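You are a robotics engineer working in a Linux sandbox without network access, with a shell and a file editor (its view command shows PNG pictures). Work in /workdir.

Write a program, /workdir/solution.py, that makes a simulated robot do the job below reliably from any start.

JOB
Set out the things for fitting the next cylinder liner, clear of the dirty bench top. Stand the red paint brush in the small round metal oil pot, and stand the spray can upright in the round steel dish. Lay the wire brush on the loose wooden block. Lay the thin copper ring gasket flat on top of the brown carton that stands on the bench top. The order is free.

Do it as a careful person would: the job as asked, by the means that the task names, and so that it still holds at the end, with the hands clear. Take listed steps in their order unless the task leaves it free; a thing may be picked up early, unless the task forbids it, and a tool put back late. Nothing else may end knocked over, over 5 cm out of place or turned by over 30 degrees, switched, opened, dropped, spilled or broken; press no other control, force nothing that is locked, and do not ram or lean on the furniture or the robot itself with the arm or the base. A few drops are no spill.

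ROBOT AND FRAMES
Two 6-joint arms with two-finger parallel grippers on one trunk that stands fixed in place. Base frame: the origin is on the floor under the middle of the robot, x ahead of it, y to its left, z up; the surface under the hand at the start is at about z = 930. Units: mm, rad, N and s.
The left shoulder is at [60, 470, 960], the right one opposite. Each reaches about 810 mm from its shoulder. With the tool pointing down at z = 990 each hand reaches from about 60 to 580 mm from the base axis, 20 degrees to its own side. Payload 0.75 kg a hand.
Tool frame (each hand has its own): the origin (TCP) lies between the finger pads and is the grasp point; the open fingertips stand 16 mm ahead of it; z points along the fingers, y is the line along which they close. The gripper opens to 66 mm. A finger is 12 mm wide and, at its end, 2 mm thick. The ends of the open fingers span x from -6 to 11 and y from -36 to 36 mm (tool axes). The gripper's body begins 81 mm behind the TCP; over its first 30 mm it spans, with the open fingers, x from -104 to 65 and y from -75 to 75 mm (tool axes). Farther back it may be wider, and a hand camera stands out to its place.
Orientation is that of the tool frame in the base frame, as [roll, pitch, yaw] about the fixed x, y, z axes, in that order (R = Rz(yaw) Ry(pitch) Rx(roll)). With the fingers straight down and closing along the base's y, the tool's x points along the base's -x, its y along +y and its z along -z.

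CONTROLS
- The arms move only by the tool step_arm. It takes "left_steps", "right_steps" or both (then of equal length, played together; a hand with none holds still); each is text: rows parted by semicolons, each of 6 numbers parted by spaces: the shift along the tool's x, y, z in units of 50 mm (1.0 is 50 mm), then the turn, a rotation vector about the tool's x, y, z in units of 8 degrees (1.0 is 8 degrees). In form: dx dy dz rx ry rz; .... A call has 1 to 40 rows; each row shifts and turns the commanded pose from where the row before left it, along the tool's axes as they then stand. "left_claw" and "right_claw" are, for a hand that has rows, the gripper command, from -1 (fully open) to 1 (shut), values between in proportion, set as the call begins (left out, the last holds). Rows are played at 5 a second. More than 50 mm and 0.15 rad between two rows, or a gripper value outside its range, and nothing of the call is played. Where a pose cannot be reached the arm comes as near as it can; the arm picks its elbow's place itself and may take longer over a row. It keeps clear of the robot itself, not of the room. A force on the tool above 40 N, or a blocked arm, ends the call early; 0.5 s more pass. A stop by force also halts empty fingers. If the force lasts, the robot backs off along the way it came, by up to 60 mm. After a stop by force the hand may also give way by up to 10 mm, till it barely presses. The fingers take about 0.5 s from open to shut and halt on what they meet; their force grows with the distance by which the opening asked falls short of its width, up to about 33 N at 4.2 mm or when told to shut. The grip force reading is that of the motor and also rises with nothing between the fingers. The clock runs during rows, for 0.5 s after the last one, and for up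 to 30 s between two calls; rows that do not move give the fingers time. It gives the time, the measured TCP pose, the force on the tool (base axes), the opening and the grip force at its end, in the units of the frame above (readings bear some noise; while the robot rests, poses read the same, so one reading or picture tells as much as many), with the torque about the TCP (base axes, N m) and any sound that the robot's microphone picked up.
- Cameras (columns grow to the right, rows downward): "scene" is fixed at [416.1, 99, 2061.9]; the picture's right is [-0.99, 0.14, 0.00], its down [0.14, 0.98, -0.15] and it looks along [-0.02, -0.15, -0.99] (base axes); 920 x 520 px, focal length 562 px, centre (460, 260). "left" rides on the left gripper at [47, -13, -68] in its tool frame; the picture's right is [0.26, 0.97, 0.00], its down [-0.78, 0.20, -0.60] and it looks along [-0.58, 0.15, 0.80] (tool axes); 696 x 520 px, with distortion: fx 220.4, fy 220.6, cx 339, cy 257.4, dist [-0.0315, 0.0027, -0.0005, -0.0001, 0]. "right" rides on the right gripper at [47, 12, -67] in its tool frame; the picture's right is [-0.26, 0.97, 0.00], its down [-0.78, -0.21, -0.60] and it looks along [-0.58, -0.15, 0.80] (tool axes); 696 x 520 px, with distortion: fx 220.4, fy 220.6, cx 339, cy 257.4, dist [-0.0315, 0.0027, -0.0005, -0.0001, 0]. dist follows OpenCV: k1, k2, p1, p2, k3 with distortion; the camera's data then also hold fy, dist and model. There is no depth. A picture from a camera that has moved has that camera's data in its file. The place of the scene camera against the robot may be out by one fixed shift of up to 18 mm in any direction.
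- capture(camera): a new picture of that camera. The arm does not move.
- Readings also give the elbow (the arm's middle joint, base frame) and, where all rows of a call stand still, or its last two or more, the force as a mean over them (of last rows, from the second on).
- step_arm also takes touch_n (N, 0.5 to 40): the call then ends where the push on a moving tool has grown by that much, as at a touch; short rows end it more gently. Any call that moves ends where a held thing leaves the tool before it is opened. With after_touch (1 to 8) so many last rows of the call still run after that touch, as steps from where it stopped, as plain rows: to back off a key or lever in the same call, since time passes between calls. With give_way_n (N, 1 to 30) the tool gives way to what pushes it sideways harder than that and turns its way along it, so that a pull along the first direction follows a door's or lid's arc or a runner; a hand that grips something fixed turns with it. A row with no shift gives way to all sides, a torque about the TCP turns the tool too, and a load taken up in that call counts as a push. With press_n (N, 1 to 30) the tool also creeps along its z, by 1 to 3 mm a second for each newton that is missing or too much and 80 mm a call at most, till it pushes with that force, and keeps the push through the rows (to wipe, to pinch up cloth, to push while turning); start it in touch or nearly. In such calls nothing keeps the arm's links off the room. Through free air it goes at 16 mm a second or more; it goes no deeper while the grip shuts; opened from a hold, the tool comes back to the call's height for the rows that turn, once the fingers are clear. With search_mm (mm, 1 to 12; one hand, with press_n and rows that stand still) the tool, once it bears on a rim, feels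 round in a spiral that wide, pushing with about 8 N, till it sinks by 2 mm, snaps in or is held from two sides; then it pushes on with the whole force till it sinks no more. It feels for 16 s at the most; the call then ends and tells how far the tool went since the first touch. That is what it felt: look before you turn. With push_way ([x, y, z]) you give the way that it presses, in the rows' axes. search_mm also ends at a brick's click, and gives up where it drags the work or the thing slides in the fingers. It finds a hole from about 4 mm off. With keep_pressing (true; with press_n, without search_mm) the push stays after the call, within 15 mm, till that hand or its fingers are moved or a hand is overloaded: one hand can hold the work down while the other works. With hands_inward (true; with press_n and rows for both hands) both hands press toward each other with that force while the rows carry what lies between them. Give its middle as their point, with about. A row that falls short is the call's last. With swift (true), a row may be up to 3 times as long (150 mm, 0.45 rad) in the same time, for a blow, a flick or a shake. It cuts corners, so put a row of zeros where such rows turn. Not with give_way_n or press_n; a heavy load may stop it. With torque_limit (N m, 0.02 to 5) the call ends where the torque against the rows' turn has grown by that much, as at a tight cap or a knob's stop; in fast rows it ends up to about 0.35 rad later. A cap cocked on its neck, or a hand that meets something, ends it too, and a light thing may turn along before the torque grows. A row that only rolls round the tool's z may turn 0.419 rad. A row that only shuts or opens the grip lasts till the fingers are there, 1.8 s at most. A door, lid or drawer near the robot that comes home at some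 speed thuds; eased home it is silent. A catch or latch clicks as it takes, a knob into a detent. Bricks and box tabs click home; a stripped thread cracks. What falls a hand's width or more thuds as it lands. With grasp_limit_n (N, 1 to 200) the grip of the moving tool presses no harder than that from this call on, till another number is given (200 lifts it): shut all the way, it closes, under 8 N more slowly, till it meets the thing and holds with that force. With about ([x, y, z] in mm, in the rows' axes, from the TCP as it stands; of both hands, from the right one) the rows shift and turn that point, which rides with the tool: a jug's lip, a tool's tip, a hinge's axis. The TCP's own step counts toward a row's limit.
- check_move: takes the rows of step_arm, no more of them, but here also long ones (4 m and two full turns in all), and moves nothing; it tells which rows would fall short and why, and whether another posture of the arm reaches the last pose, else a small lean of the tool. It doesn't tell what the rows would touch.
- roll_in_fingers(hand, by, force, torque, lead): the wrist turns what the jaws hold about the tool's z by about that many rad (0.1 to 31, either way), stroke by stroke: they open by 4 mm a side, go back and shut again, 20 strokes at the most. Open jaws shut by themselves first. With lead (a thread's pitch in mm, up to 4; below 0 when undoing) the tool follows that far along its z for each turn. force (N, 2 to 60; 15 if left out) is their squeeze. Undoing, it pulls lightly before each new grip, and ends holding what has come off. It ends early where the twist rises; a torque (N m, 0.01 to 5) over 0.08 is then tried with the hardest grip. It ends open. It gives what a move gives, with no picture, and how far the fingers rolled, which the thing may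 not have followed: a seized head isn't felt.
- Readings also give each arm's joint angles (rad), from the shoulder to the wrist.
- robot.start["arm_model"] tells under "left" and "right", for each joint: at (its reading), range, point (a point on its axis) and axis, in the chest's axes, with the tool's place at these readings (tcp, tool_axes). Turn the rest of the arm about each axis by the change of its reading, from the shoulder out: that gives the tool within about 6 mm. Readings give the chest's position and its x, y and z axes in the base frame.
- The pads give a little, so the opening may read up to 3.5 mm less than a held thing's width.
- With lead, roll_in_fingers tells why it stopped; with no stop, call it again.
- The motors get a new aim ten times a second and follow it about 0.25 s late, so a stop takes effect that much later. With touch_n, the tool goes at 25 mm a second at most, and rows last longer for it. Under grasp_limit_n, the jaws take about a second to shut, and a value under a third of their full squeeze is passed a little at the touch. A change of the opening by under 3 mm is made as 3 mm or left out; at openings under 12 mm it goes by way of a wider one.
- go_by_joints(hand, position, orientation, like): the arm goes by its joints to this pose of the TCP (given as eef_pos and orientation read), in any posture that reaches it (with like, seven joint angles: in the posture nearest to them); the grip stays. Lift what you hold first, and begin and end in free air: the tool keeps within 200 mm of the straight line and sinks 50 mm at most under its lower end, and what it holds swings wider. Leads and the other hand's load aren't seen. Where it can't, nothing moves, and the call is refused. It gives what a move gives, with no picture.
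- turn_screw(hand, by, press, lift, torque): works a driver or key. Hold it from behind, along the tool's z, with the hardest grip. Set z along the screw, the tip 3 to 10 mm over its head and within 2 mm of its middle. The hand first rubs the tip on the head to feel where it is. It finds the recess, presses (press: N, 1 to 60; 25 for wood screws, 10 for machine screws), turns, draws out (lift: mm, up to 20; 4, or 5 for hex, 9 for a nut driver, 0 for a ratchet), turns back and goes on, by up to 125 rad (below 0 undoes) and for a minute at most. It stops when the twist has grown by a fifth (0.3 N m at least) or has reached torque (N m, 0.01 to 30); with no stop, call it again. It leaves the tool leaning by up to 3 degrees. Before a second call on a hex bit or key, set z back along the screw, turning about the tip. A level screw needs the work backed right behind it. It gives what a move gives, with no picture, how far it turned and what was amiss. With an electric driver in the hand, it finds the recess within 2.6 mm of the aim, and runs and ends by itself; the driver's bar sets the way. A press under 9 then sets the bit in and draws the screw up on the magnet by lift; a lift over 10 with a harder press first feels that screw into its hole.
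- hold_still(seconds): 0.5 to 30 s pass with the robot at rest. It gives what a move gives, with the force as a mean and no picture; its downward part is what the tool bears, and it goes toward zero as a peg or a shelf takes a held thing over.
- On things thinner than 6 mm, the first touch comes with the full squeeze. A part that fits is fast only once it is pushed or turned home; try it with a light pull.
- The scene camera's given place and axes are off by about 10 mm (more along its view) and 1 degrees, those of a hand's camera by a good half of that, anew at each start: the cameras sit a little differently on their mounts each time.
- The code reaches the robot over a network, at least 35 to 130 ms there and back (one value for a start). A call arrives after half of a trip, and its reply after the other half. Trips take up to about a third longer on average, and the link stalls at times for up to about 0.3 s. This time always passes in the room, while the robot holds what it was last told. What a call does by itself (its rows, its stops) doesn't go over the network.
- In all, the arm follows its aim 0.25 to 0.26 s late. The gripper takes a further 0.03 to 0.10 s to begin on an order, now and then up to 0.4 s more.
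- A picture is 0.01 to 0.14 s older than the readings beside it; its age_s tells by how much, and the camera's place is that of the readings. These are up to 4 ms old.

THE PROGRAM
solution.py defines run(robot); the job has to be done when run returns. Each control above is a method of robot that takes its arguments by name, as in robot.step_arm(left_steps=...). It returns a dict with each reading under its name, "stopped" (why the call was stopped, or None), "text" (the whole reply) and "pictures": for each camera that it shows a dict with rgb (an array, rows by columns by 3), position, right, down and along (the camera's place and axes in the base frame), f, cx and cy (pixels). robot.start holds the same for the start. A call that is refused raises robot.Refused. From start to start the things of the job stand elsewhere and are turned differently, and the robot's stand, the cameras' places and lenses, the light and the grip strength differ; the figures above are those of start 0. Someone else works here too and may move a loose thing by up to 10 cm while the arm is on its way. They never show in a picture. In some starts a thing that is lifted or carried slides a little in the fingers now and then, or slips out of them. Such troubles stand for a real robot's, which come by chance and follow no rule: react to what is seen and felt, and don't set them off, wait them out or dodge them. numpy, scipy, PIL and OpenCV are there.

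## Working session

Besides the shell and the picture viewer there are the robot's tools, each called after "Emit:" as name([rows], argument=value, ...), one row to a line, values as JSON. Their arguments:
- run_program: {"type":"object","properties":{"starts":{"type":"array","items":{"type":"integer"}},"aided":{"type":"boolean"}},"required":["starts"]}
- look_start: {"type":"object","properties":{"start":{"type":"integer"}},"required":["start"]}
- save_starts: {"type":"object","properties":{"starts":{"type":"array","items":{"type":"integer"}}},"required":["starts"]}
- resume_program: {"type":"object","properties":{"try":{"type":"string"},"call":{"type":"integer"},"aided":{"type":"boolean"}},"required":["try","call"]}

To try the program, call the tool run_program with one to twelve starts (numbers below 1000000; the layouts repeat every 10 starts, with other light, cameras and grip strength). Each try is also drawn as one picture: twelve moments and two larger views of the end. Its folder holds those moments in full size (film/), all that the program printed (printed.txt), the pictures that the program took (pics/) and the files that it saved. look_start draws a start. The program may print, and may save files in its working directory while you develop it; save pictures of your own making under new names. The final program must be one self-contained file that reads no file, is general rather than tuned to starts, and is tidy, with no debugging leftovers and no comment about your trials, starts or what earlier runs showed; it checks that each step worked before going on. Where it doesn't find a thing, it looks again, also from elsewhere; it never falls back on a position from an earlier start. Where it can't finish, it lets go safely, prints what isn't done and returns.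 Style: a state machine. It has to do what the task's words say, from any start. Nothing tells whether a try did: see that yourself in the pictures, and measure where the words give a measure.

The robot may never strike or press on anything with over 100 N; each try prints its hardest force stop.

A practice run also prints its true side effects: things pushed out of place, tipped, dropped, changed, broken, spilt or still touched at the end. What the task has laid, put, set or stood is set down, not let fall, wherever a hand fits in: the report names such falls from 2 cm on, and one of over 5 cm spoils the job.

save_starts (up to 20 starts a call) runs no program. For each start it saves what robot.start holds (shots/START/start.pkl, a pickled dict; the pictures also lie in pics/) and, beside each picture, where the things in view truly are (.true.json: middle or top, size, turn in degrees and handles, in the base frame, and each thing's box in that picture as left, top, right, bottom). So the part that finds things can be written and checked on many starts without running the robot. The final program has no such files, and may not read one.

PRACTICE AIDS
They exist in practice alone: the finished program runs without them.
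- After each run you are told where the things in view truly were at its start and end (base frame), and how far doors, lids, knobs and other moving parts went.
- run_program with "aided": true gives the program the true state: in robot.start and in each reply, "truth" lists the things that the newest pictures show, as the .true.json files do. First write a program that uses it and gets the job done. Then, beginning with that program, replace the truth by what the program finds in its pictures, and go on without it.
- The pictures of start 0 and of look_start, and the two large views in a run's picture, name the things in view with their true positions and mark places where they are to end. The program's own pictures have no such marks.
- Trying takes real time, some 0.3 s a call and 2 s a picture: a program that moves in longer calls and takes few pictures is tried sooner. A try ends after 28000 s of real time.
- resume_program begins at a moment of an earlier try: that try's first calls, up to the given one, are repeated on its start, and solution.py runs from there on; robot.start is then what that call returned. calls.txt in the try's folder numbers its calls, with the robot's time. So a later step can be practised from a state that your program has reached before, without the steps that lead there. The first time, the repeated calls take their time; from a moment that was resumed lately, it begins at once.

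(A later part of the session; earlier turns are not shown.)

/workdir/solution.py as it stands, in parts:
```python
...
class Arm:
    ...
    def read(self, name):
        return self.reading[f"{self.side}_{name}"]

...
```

View /workdir/runs/044_start319/film.png

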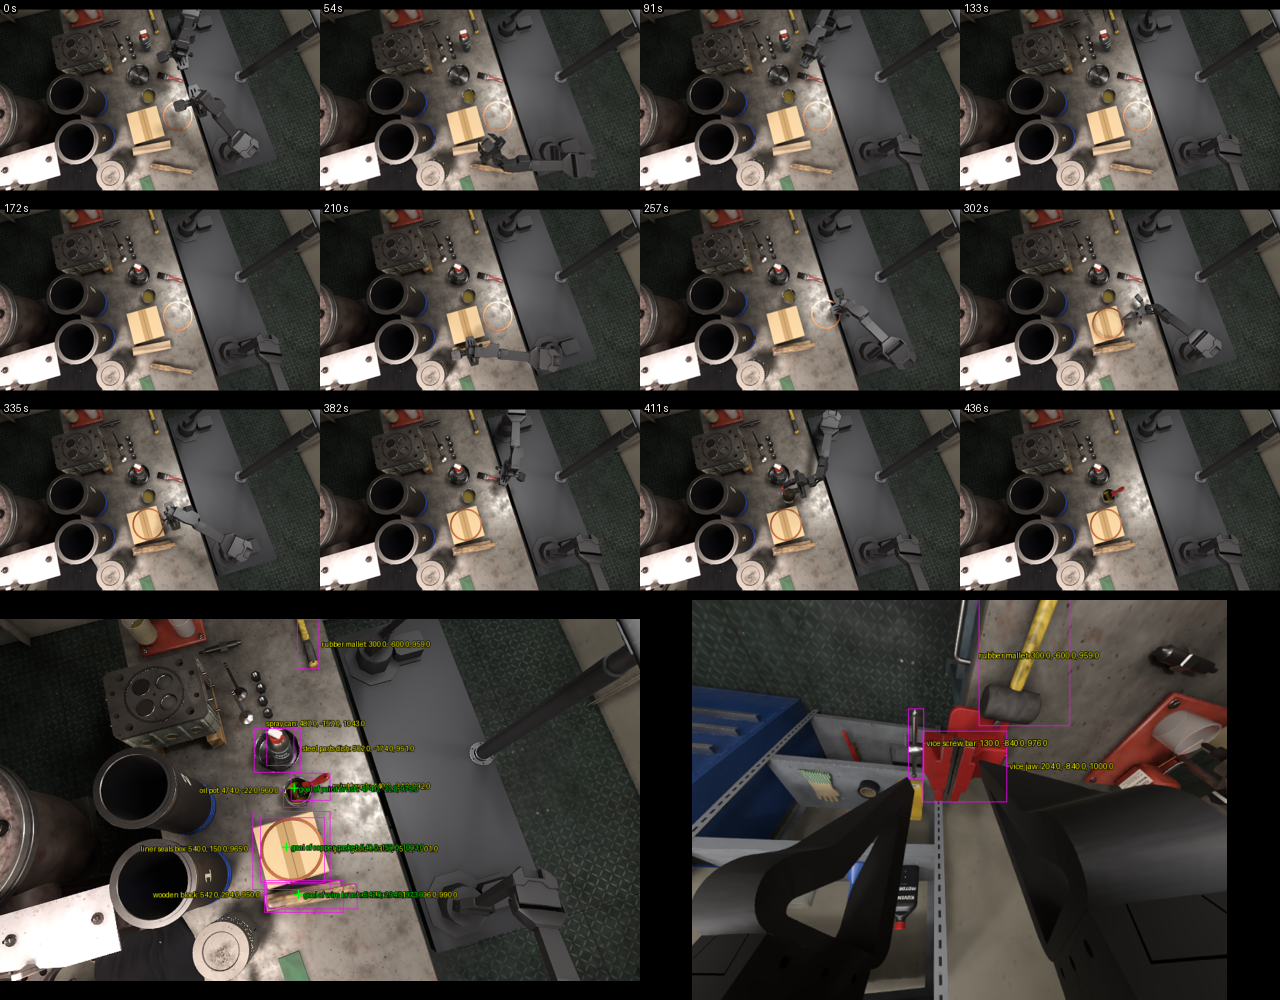

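View /workdir/dev/ends_044.png

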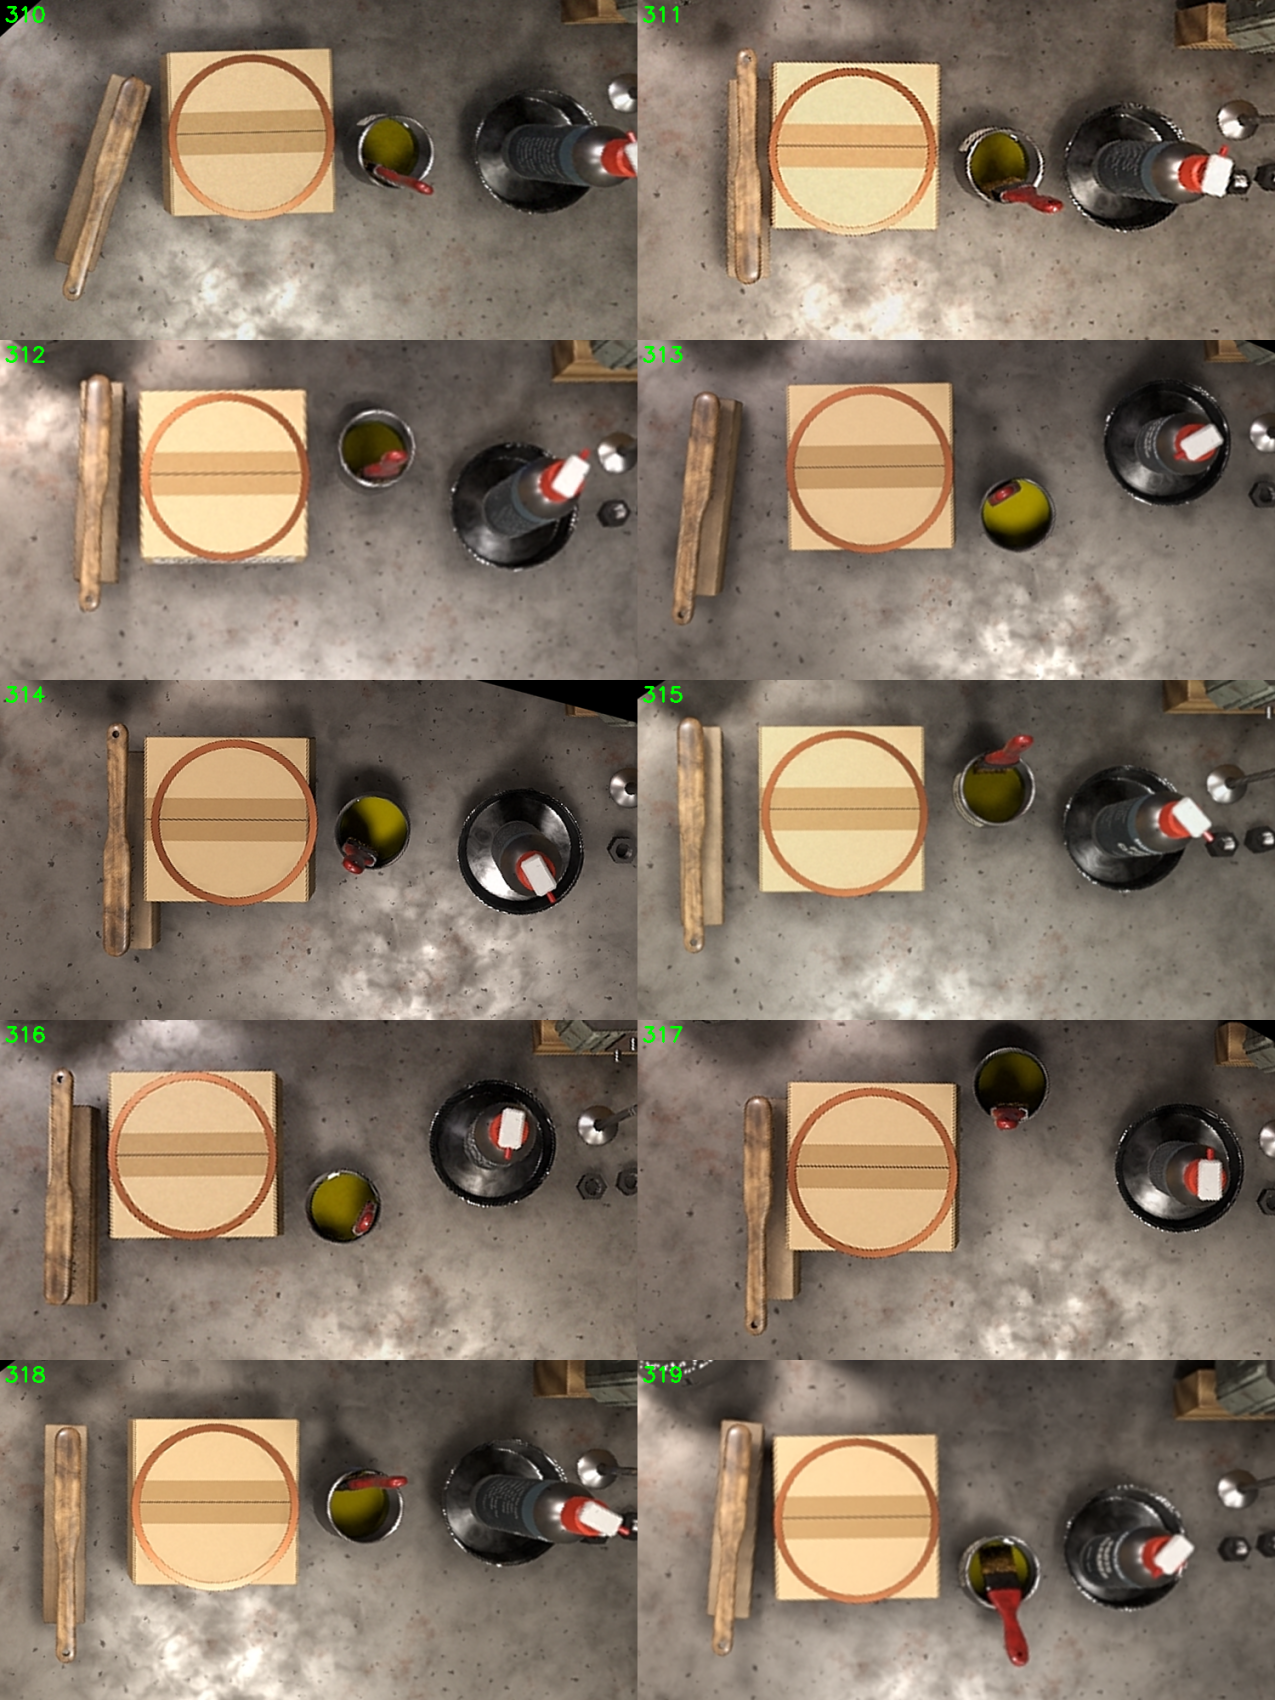

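```bash
cd /workdir && cat src/*.py | cmp - solution.py && echo "solution.py == src build" && wc -l solution.py && python -c "import ast;ast.parse(open('solution.py').read());print('parses')" && grep -nE "open\(|truth|pickle|imwrite|\.save\(|np\.load|TODO|debug|start [0-9]" solution.py; ls runs | grep 044; for d in runs/044_start31*; do echo "== $d"; cat $d/printed.txt | head -30; done
```

```text
solution.py == src build
1818 solution.py
parses
044_start310
044_start311
044_start312
044_start313
044_start314
044_start315
044_start316
044_start317
044_start318
044_start319
== runs/044_start310
== runs/044_start311
== runs/044_start312
== runs/044_start313
Setback in CARRY: stopped in row 7 (right hand): the held thing left the tool; the commanded pose is now the measured one
== runs/044_start314
== runs/044_start315
Setback in CARRY: stopped in row 7 (right hand): the held thing left the tool; the commanded pose is now the measured one
== runs/044_start316
== runs/044_start317
== runs/044_start318
== runs/044_start319
```

```bash
cd /workdir && for s in 313 315; do echo "== $s"; ls runs/044_start$s; wc -l runs/044_start$s/calls.txt; grep -n -i "left the tool" runs/044_start$s/calls.txt | cut -c1-300; done; head -5 runs/044_start313/calls.txt | cut -c1-300; ls runs/044_start313/film
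```

```text
== 313
calls.txt
film
film.png
pics
printed.txt
solution.py
204 runs/044_start313/calls.txt
== 315
calls.txt
film
film.png
pics
printed.txt
solution.py
217 runs/044_start315/calls.txt
1 8.7 s step_arm
2 10.3 s step_arm
3 11.1 s go_by_joints
4 14.9 s step_arm
5 15.7 s go_by_joints
00_0s.png
01_49s.png
02_102s.png
03_141s.png
04_188s.png
05_227s.png
06_289s.png
07_334s.png
08_374s.png
09_404s.png
10_443s.png
11_470s.png
```

View /workdir/runs/044_start313/film.png

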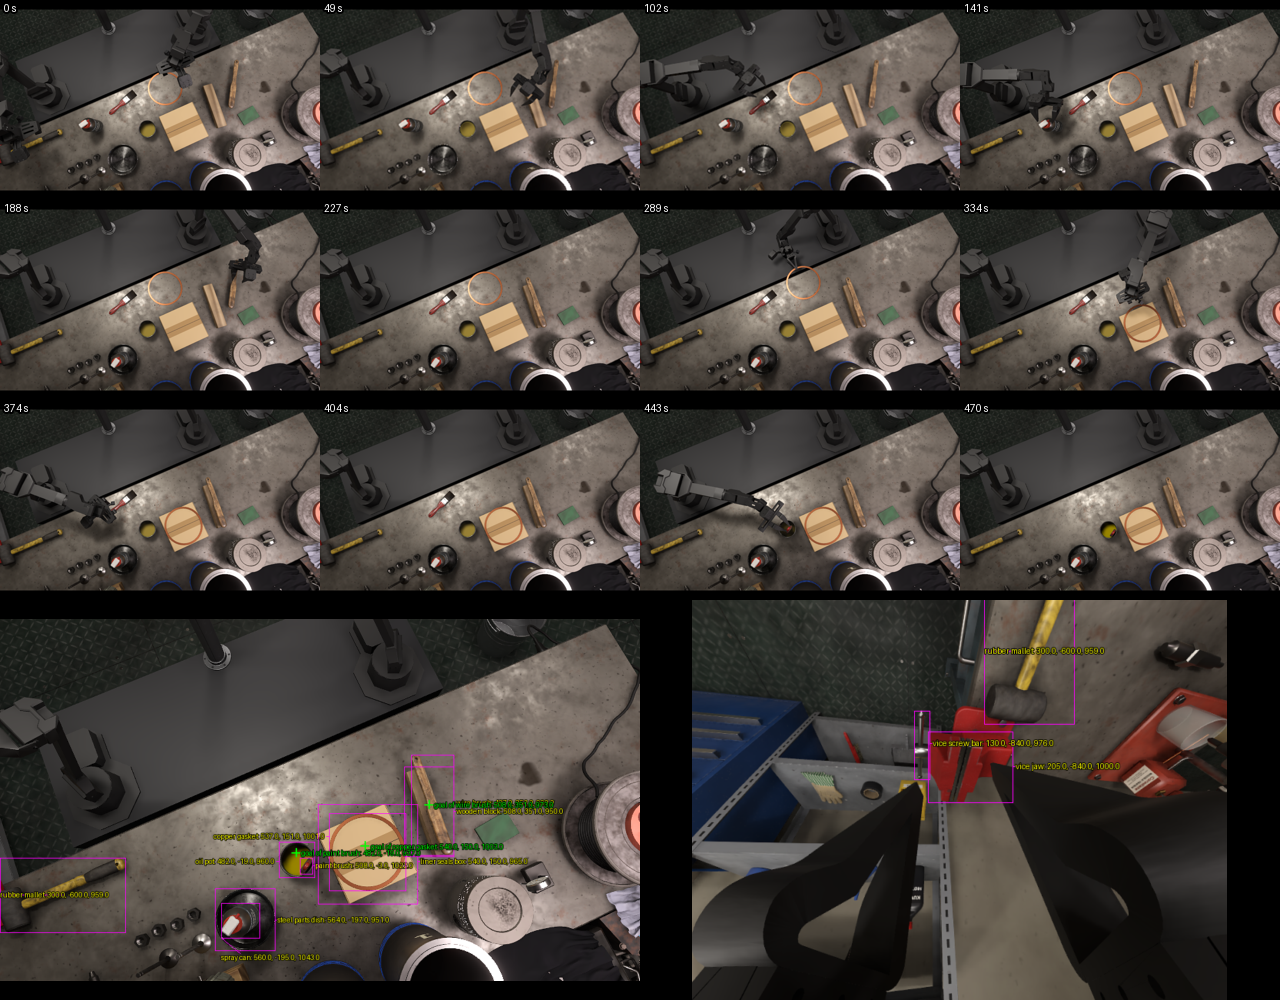

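View /workdir/runs/044_start315/film.png

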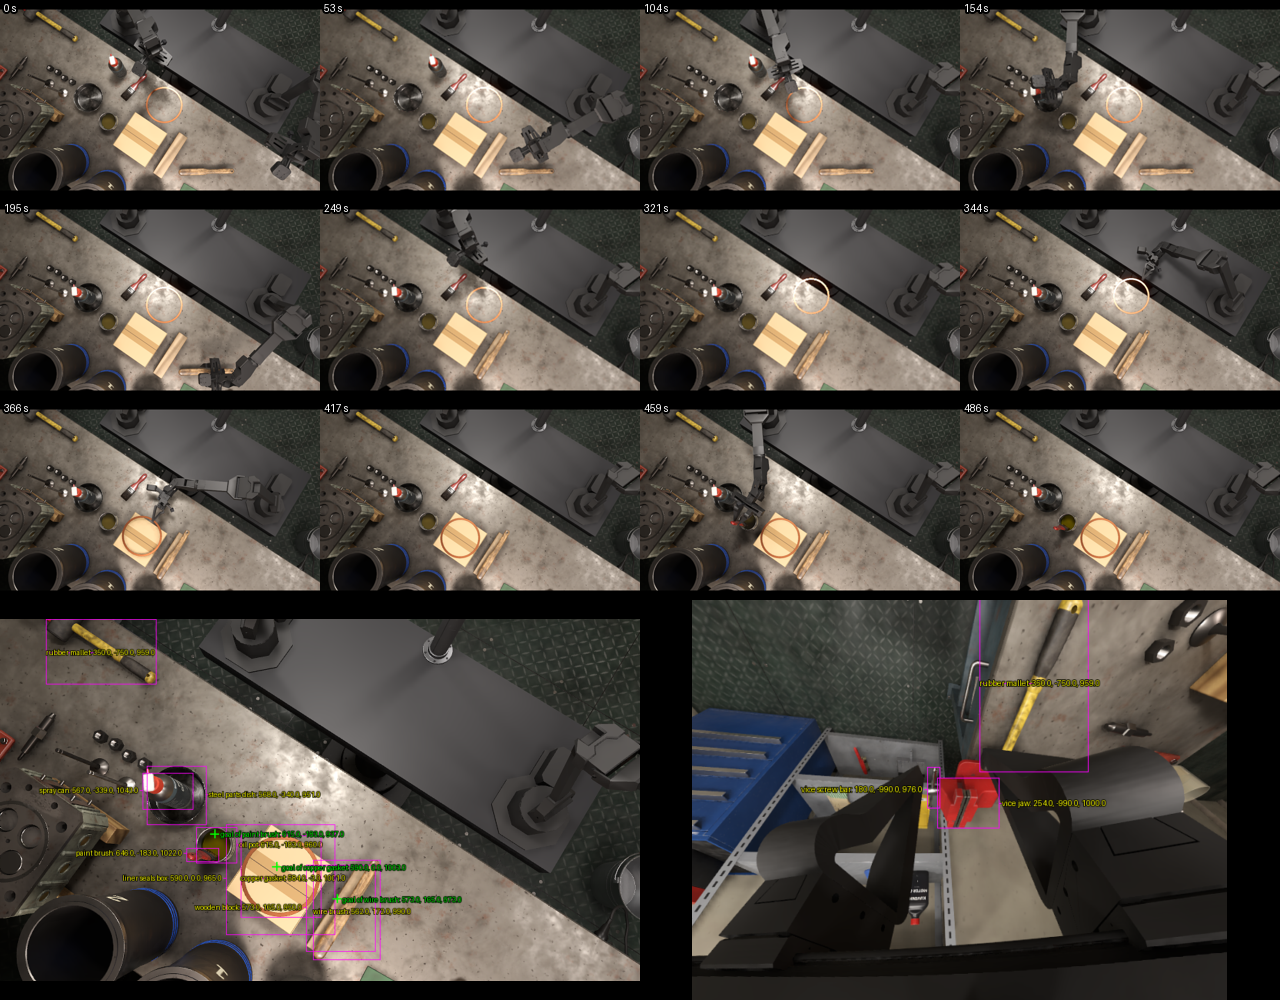

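```bash
cd /workdir && for s in 310 313 315 319; do cmp runs/044_start$s/solution.py solution.py && echo "$s ran the current solution.py"; done; ls runs/044_start315/pics | grep scene.png | tr '\n' ' '; echo; ls runs/044_start313/pics | grep scene.png | tr '\n' ' '
```

```text
310 ran the current solution.py
313 ran the current solution.py
315 ran the current solution.py
319 ran the current solution.py
000_scene.png 006_scene.png 033_scene.png 060_scene.png 063_scene.png 066_scene.png 070_scene.png 074_scene.png 076_scene.png 083_scene.png 090_scene.png 093_scene.png 098_scene.png 101_scene.png 104_scene.png 110_scene.png 115_scene.png 117_scene.png 122_scene.png 129_scene.png 133_scene.png 138_scene.png 150_scene.png 152_scene.png 156_scene.png 168_scene.png 172_scene.png 176_scene.png 180_scene.png 184_scene.png 186_scene.png 191_scene.png 198_scene.png 200_scene.png 203_scene.png 206_scene.png 213_scene.png 215_scene.png 220_scene.png 224_scene.png 228_scene.png 230_scene.png 234_scene.png 243_scene.png 
000_scene.png 008_scene.png 035_scene.png 062_scene.png 066_scene.png 070_scene.png 074_scene.png 078_scene.png 080_scene.png 085_scene.png 092_scene.png 094_scene.png 097_scene.png 100_scene.png 104_scene.png 107_scene.png 109_scene.png 112_scene.png 119_scene.png 121_scene.png 124_scene.png 135_scene.png 139_scene.png 143_scene.png 147_scene.png 151_scene.png 153_scene.png 158_scene.png 164_scene.png 166_scene.png 169_scene.png 172_scene.png 179_scene.png 182_scene.png 186_scene.png 190_scene.png 198_scene.png 201_scene.png 204_scene.png 208_scene.png 212_scene.png 214_scene.png 218_scene.png 226_scene.png 
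```

```bash
cd /workdir && python - <<'E'
import glob,os,cv2,numpy as np
fs=[f for f in sorted(glob.glob('runs/044_start315/pics/*.png')) if 198<=int(os.path.basename(f)[:3])<=232 and 'right' in f]
print([os.path.basename(f) for f in fs])
T=[]
for f in fs:
    im=cv2.resize(cv2.imread(f),(320,240)); cv2.putText(im,os.path.basename(f)[:3],(4,18),0,0.6,(0,255,0),2); T.append(im)
while len(T)%5: T.append(np.zeros((240,320,3),np.uint8))
cv2.imwrite('dev/slip_315.png',np.vstack([np.hstack(T[i:i+5]) for i in range(0,len(T),5)]))
E
sed -n 170,217p runs/044_start315/calls.txt | tr '\n' ';'
```

```text
['201_right.png', '204_right.png', '207_right.png', '216_right.png', '221_right.png', '225_right.png', '229_right.png', '231_right.png']
170 381.6 s step_arm;171 383.8 s step_arm;172 383.8 s capture;173 395.4 s step_arm;174 395.5 s capture;175 395.7 s capture;176 398.0 s step_arm;177 398.0 s capture;178 398.8 s capture;179 401.4 s step_arm;180 401.4 s capture;181 402.1 s capture;182 404.7 s step_arm;183 406.2 s step_arm;184 407.4 s step_arm;185 409.7 s step_arm;186 417.3 s step_arm;187 417.3 s capture;188 431.5 s step_arm;189 431.6 s capture;190 432.2 s capture;191 436.0 s step_arm;192 437.5 s step_arm;193 439.1 s step_arm;194 439.1 s capture;195 439.4 s capture;196 442.8 s step_arm;197 443.9 s step_arm;198 444.0 s capture;199 444.4 s capture;200 454.2 s step_arm;201 458.9 s step_arm;202 458.9 s capture;203 459.2 s capture;204 459.8 s capture;205 460.1 s capture;206 462.2 s step_arm;207 464.8 s step_arm;208 464.8 s capture;209 465.3 s capture;210 468.6 s step_arm;211 469.8 s step_arm;212 471.0 s step_arm;213 472.4 s step_arm;214 475.1 s step_arm;215 483.7 s step_arm;216 485.8 s step_arm;217 485.9 s capture;
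```

View /workdir/dev/slip_315.png

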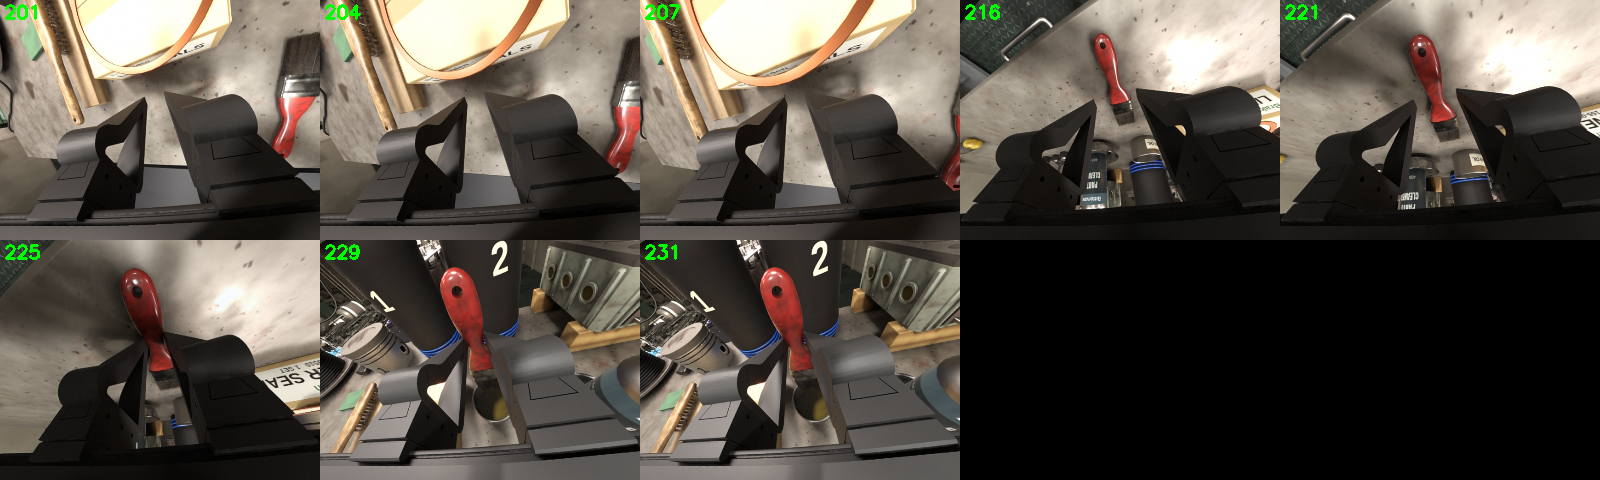

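```bash
cd /workdir && python - <<'E'
import glob,os,cv2,numpy as np
fs=[f for f in sorted(glob.glob('runs/044_start315/pics/*.png')) if (60<=int(os.path.basename(f)[:3])<=96 or 116<=int(os.path.basename(f)[:3])<=197) and 'right' in f]
print(len(fs))
if len(fs)>36: fs=[fs[int(i)] for i in np.linspace(0,len(fs)-1,36)]
T=[]
for f in fs:
    im=cv2.resize(cv2.imread(f),(260,195)); cv2.putText(im,os.path.basename(f)[:3],(4,18),0,0.6,(0,255,0),2); T.append(im)
while len(T)%6: T.append(np.zeros((195,260,3),np.uint8))
cv2.imwrite('dev/slip_315b.png',np.vstack([np.hstack(T[i:i+6]) for i in range(0,len(T),6)]))
E
```

```text
10
```

View /workdir/dev/slip_315b.png

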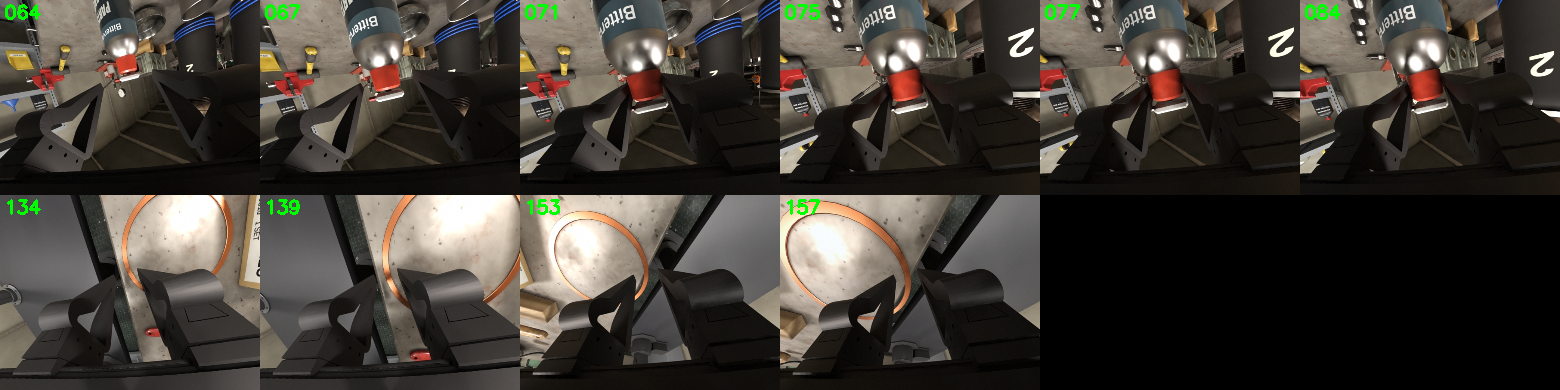

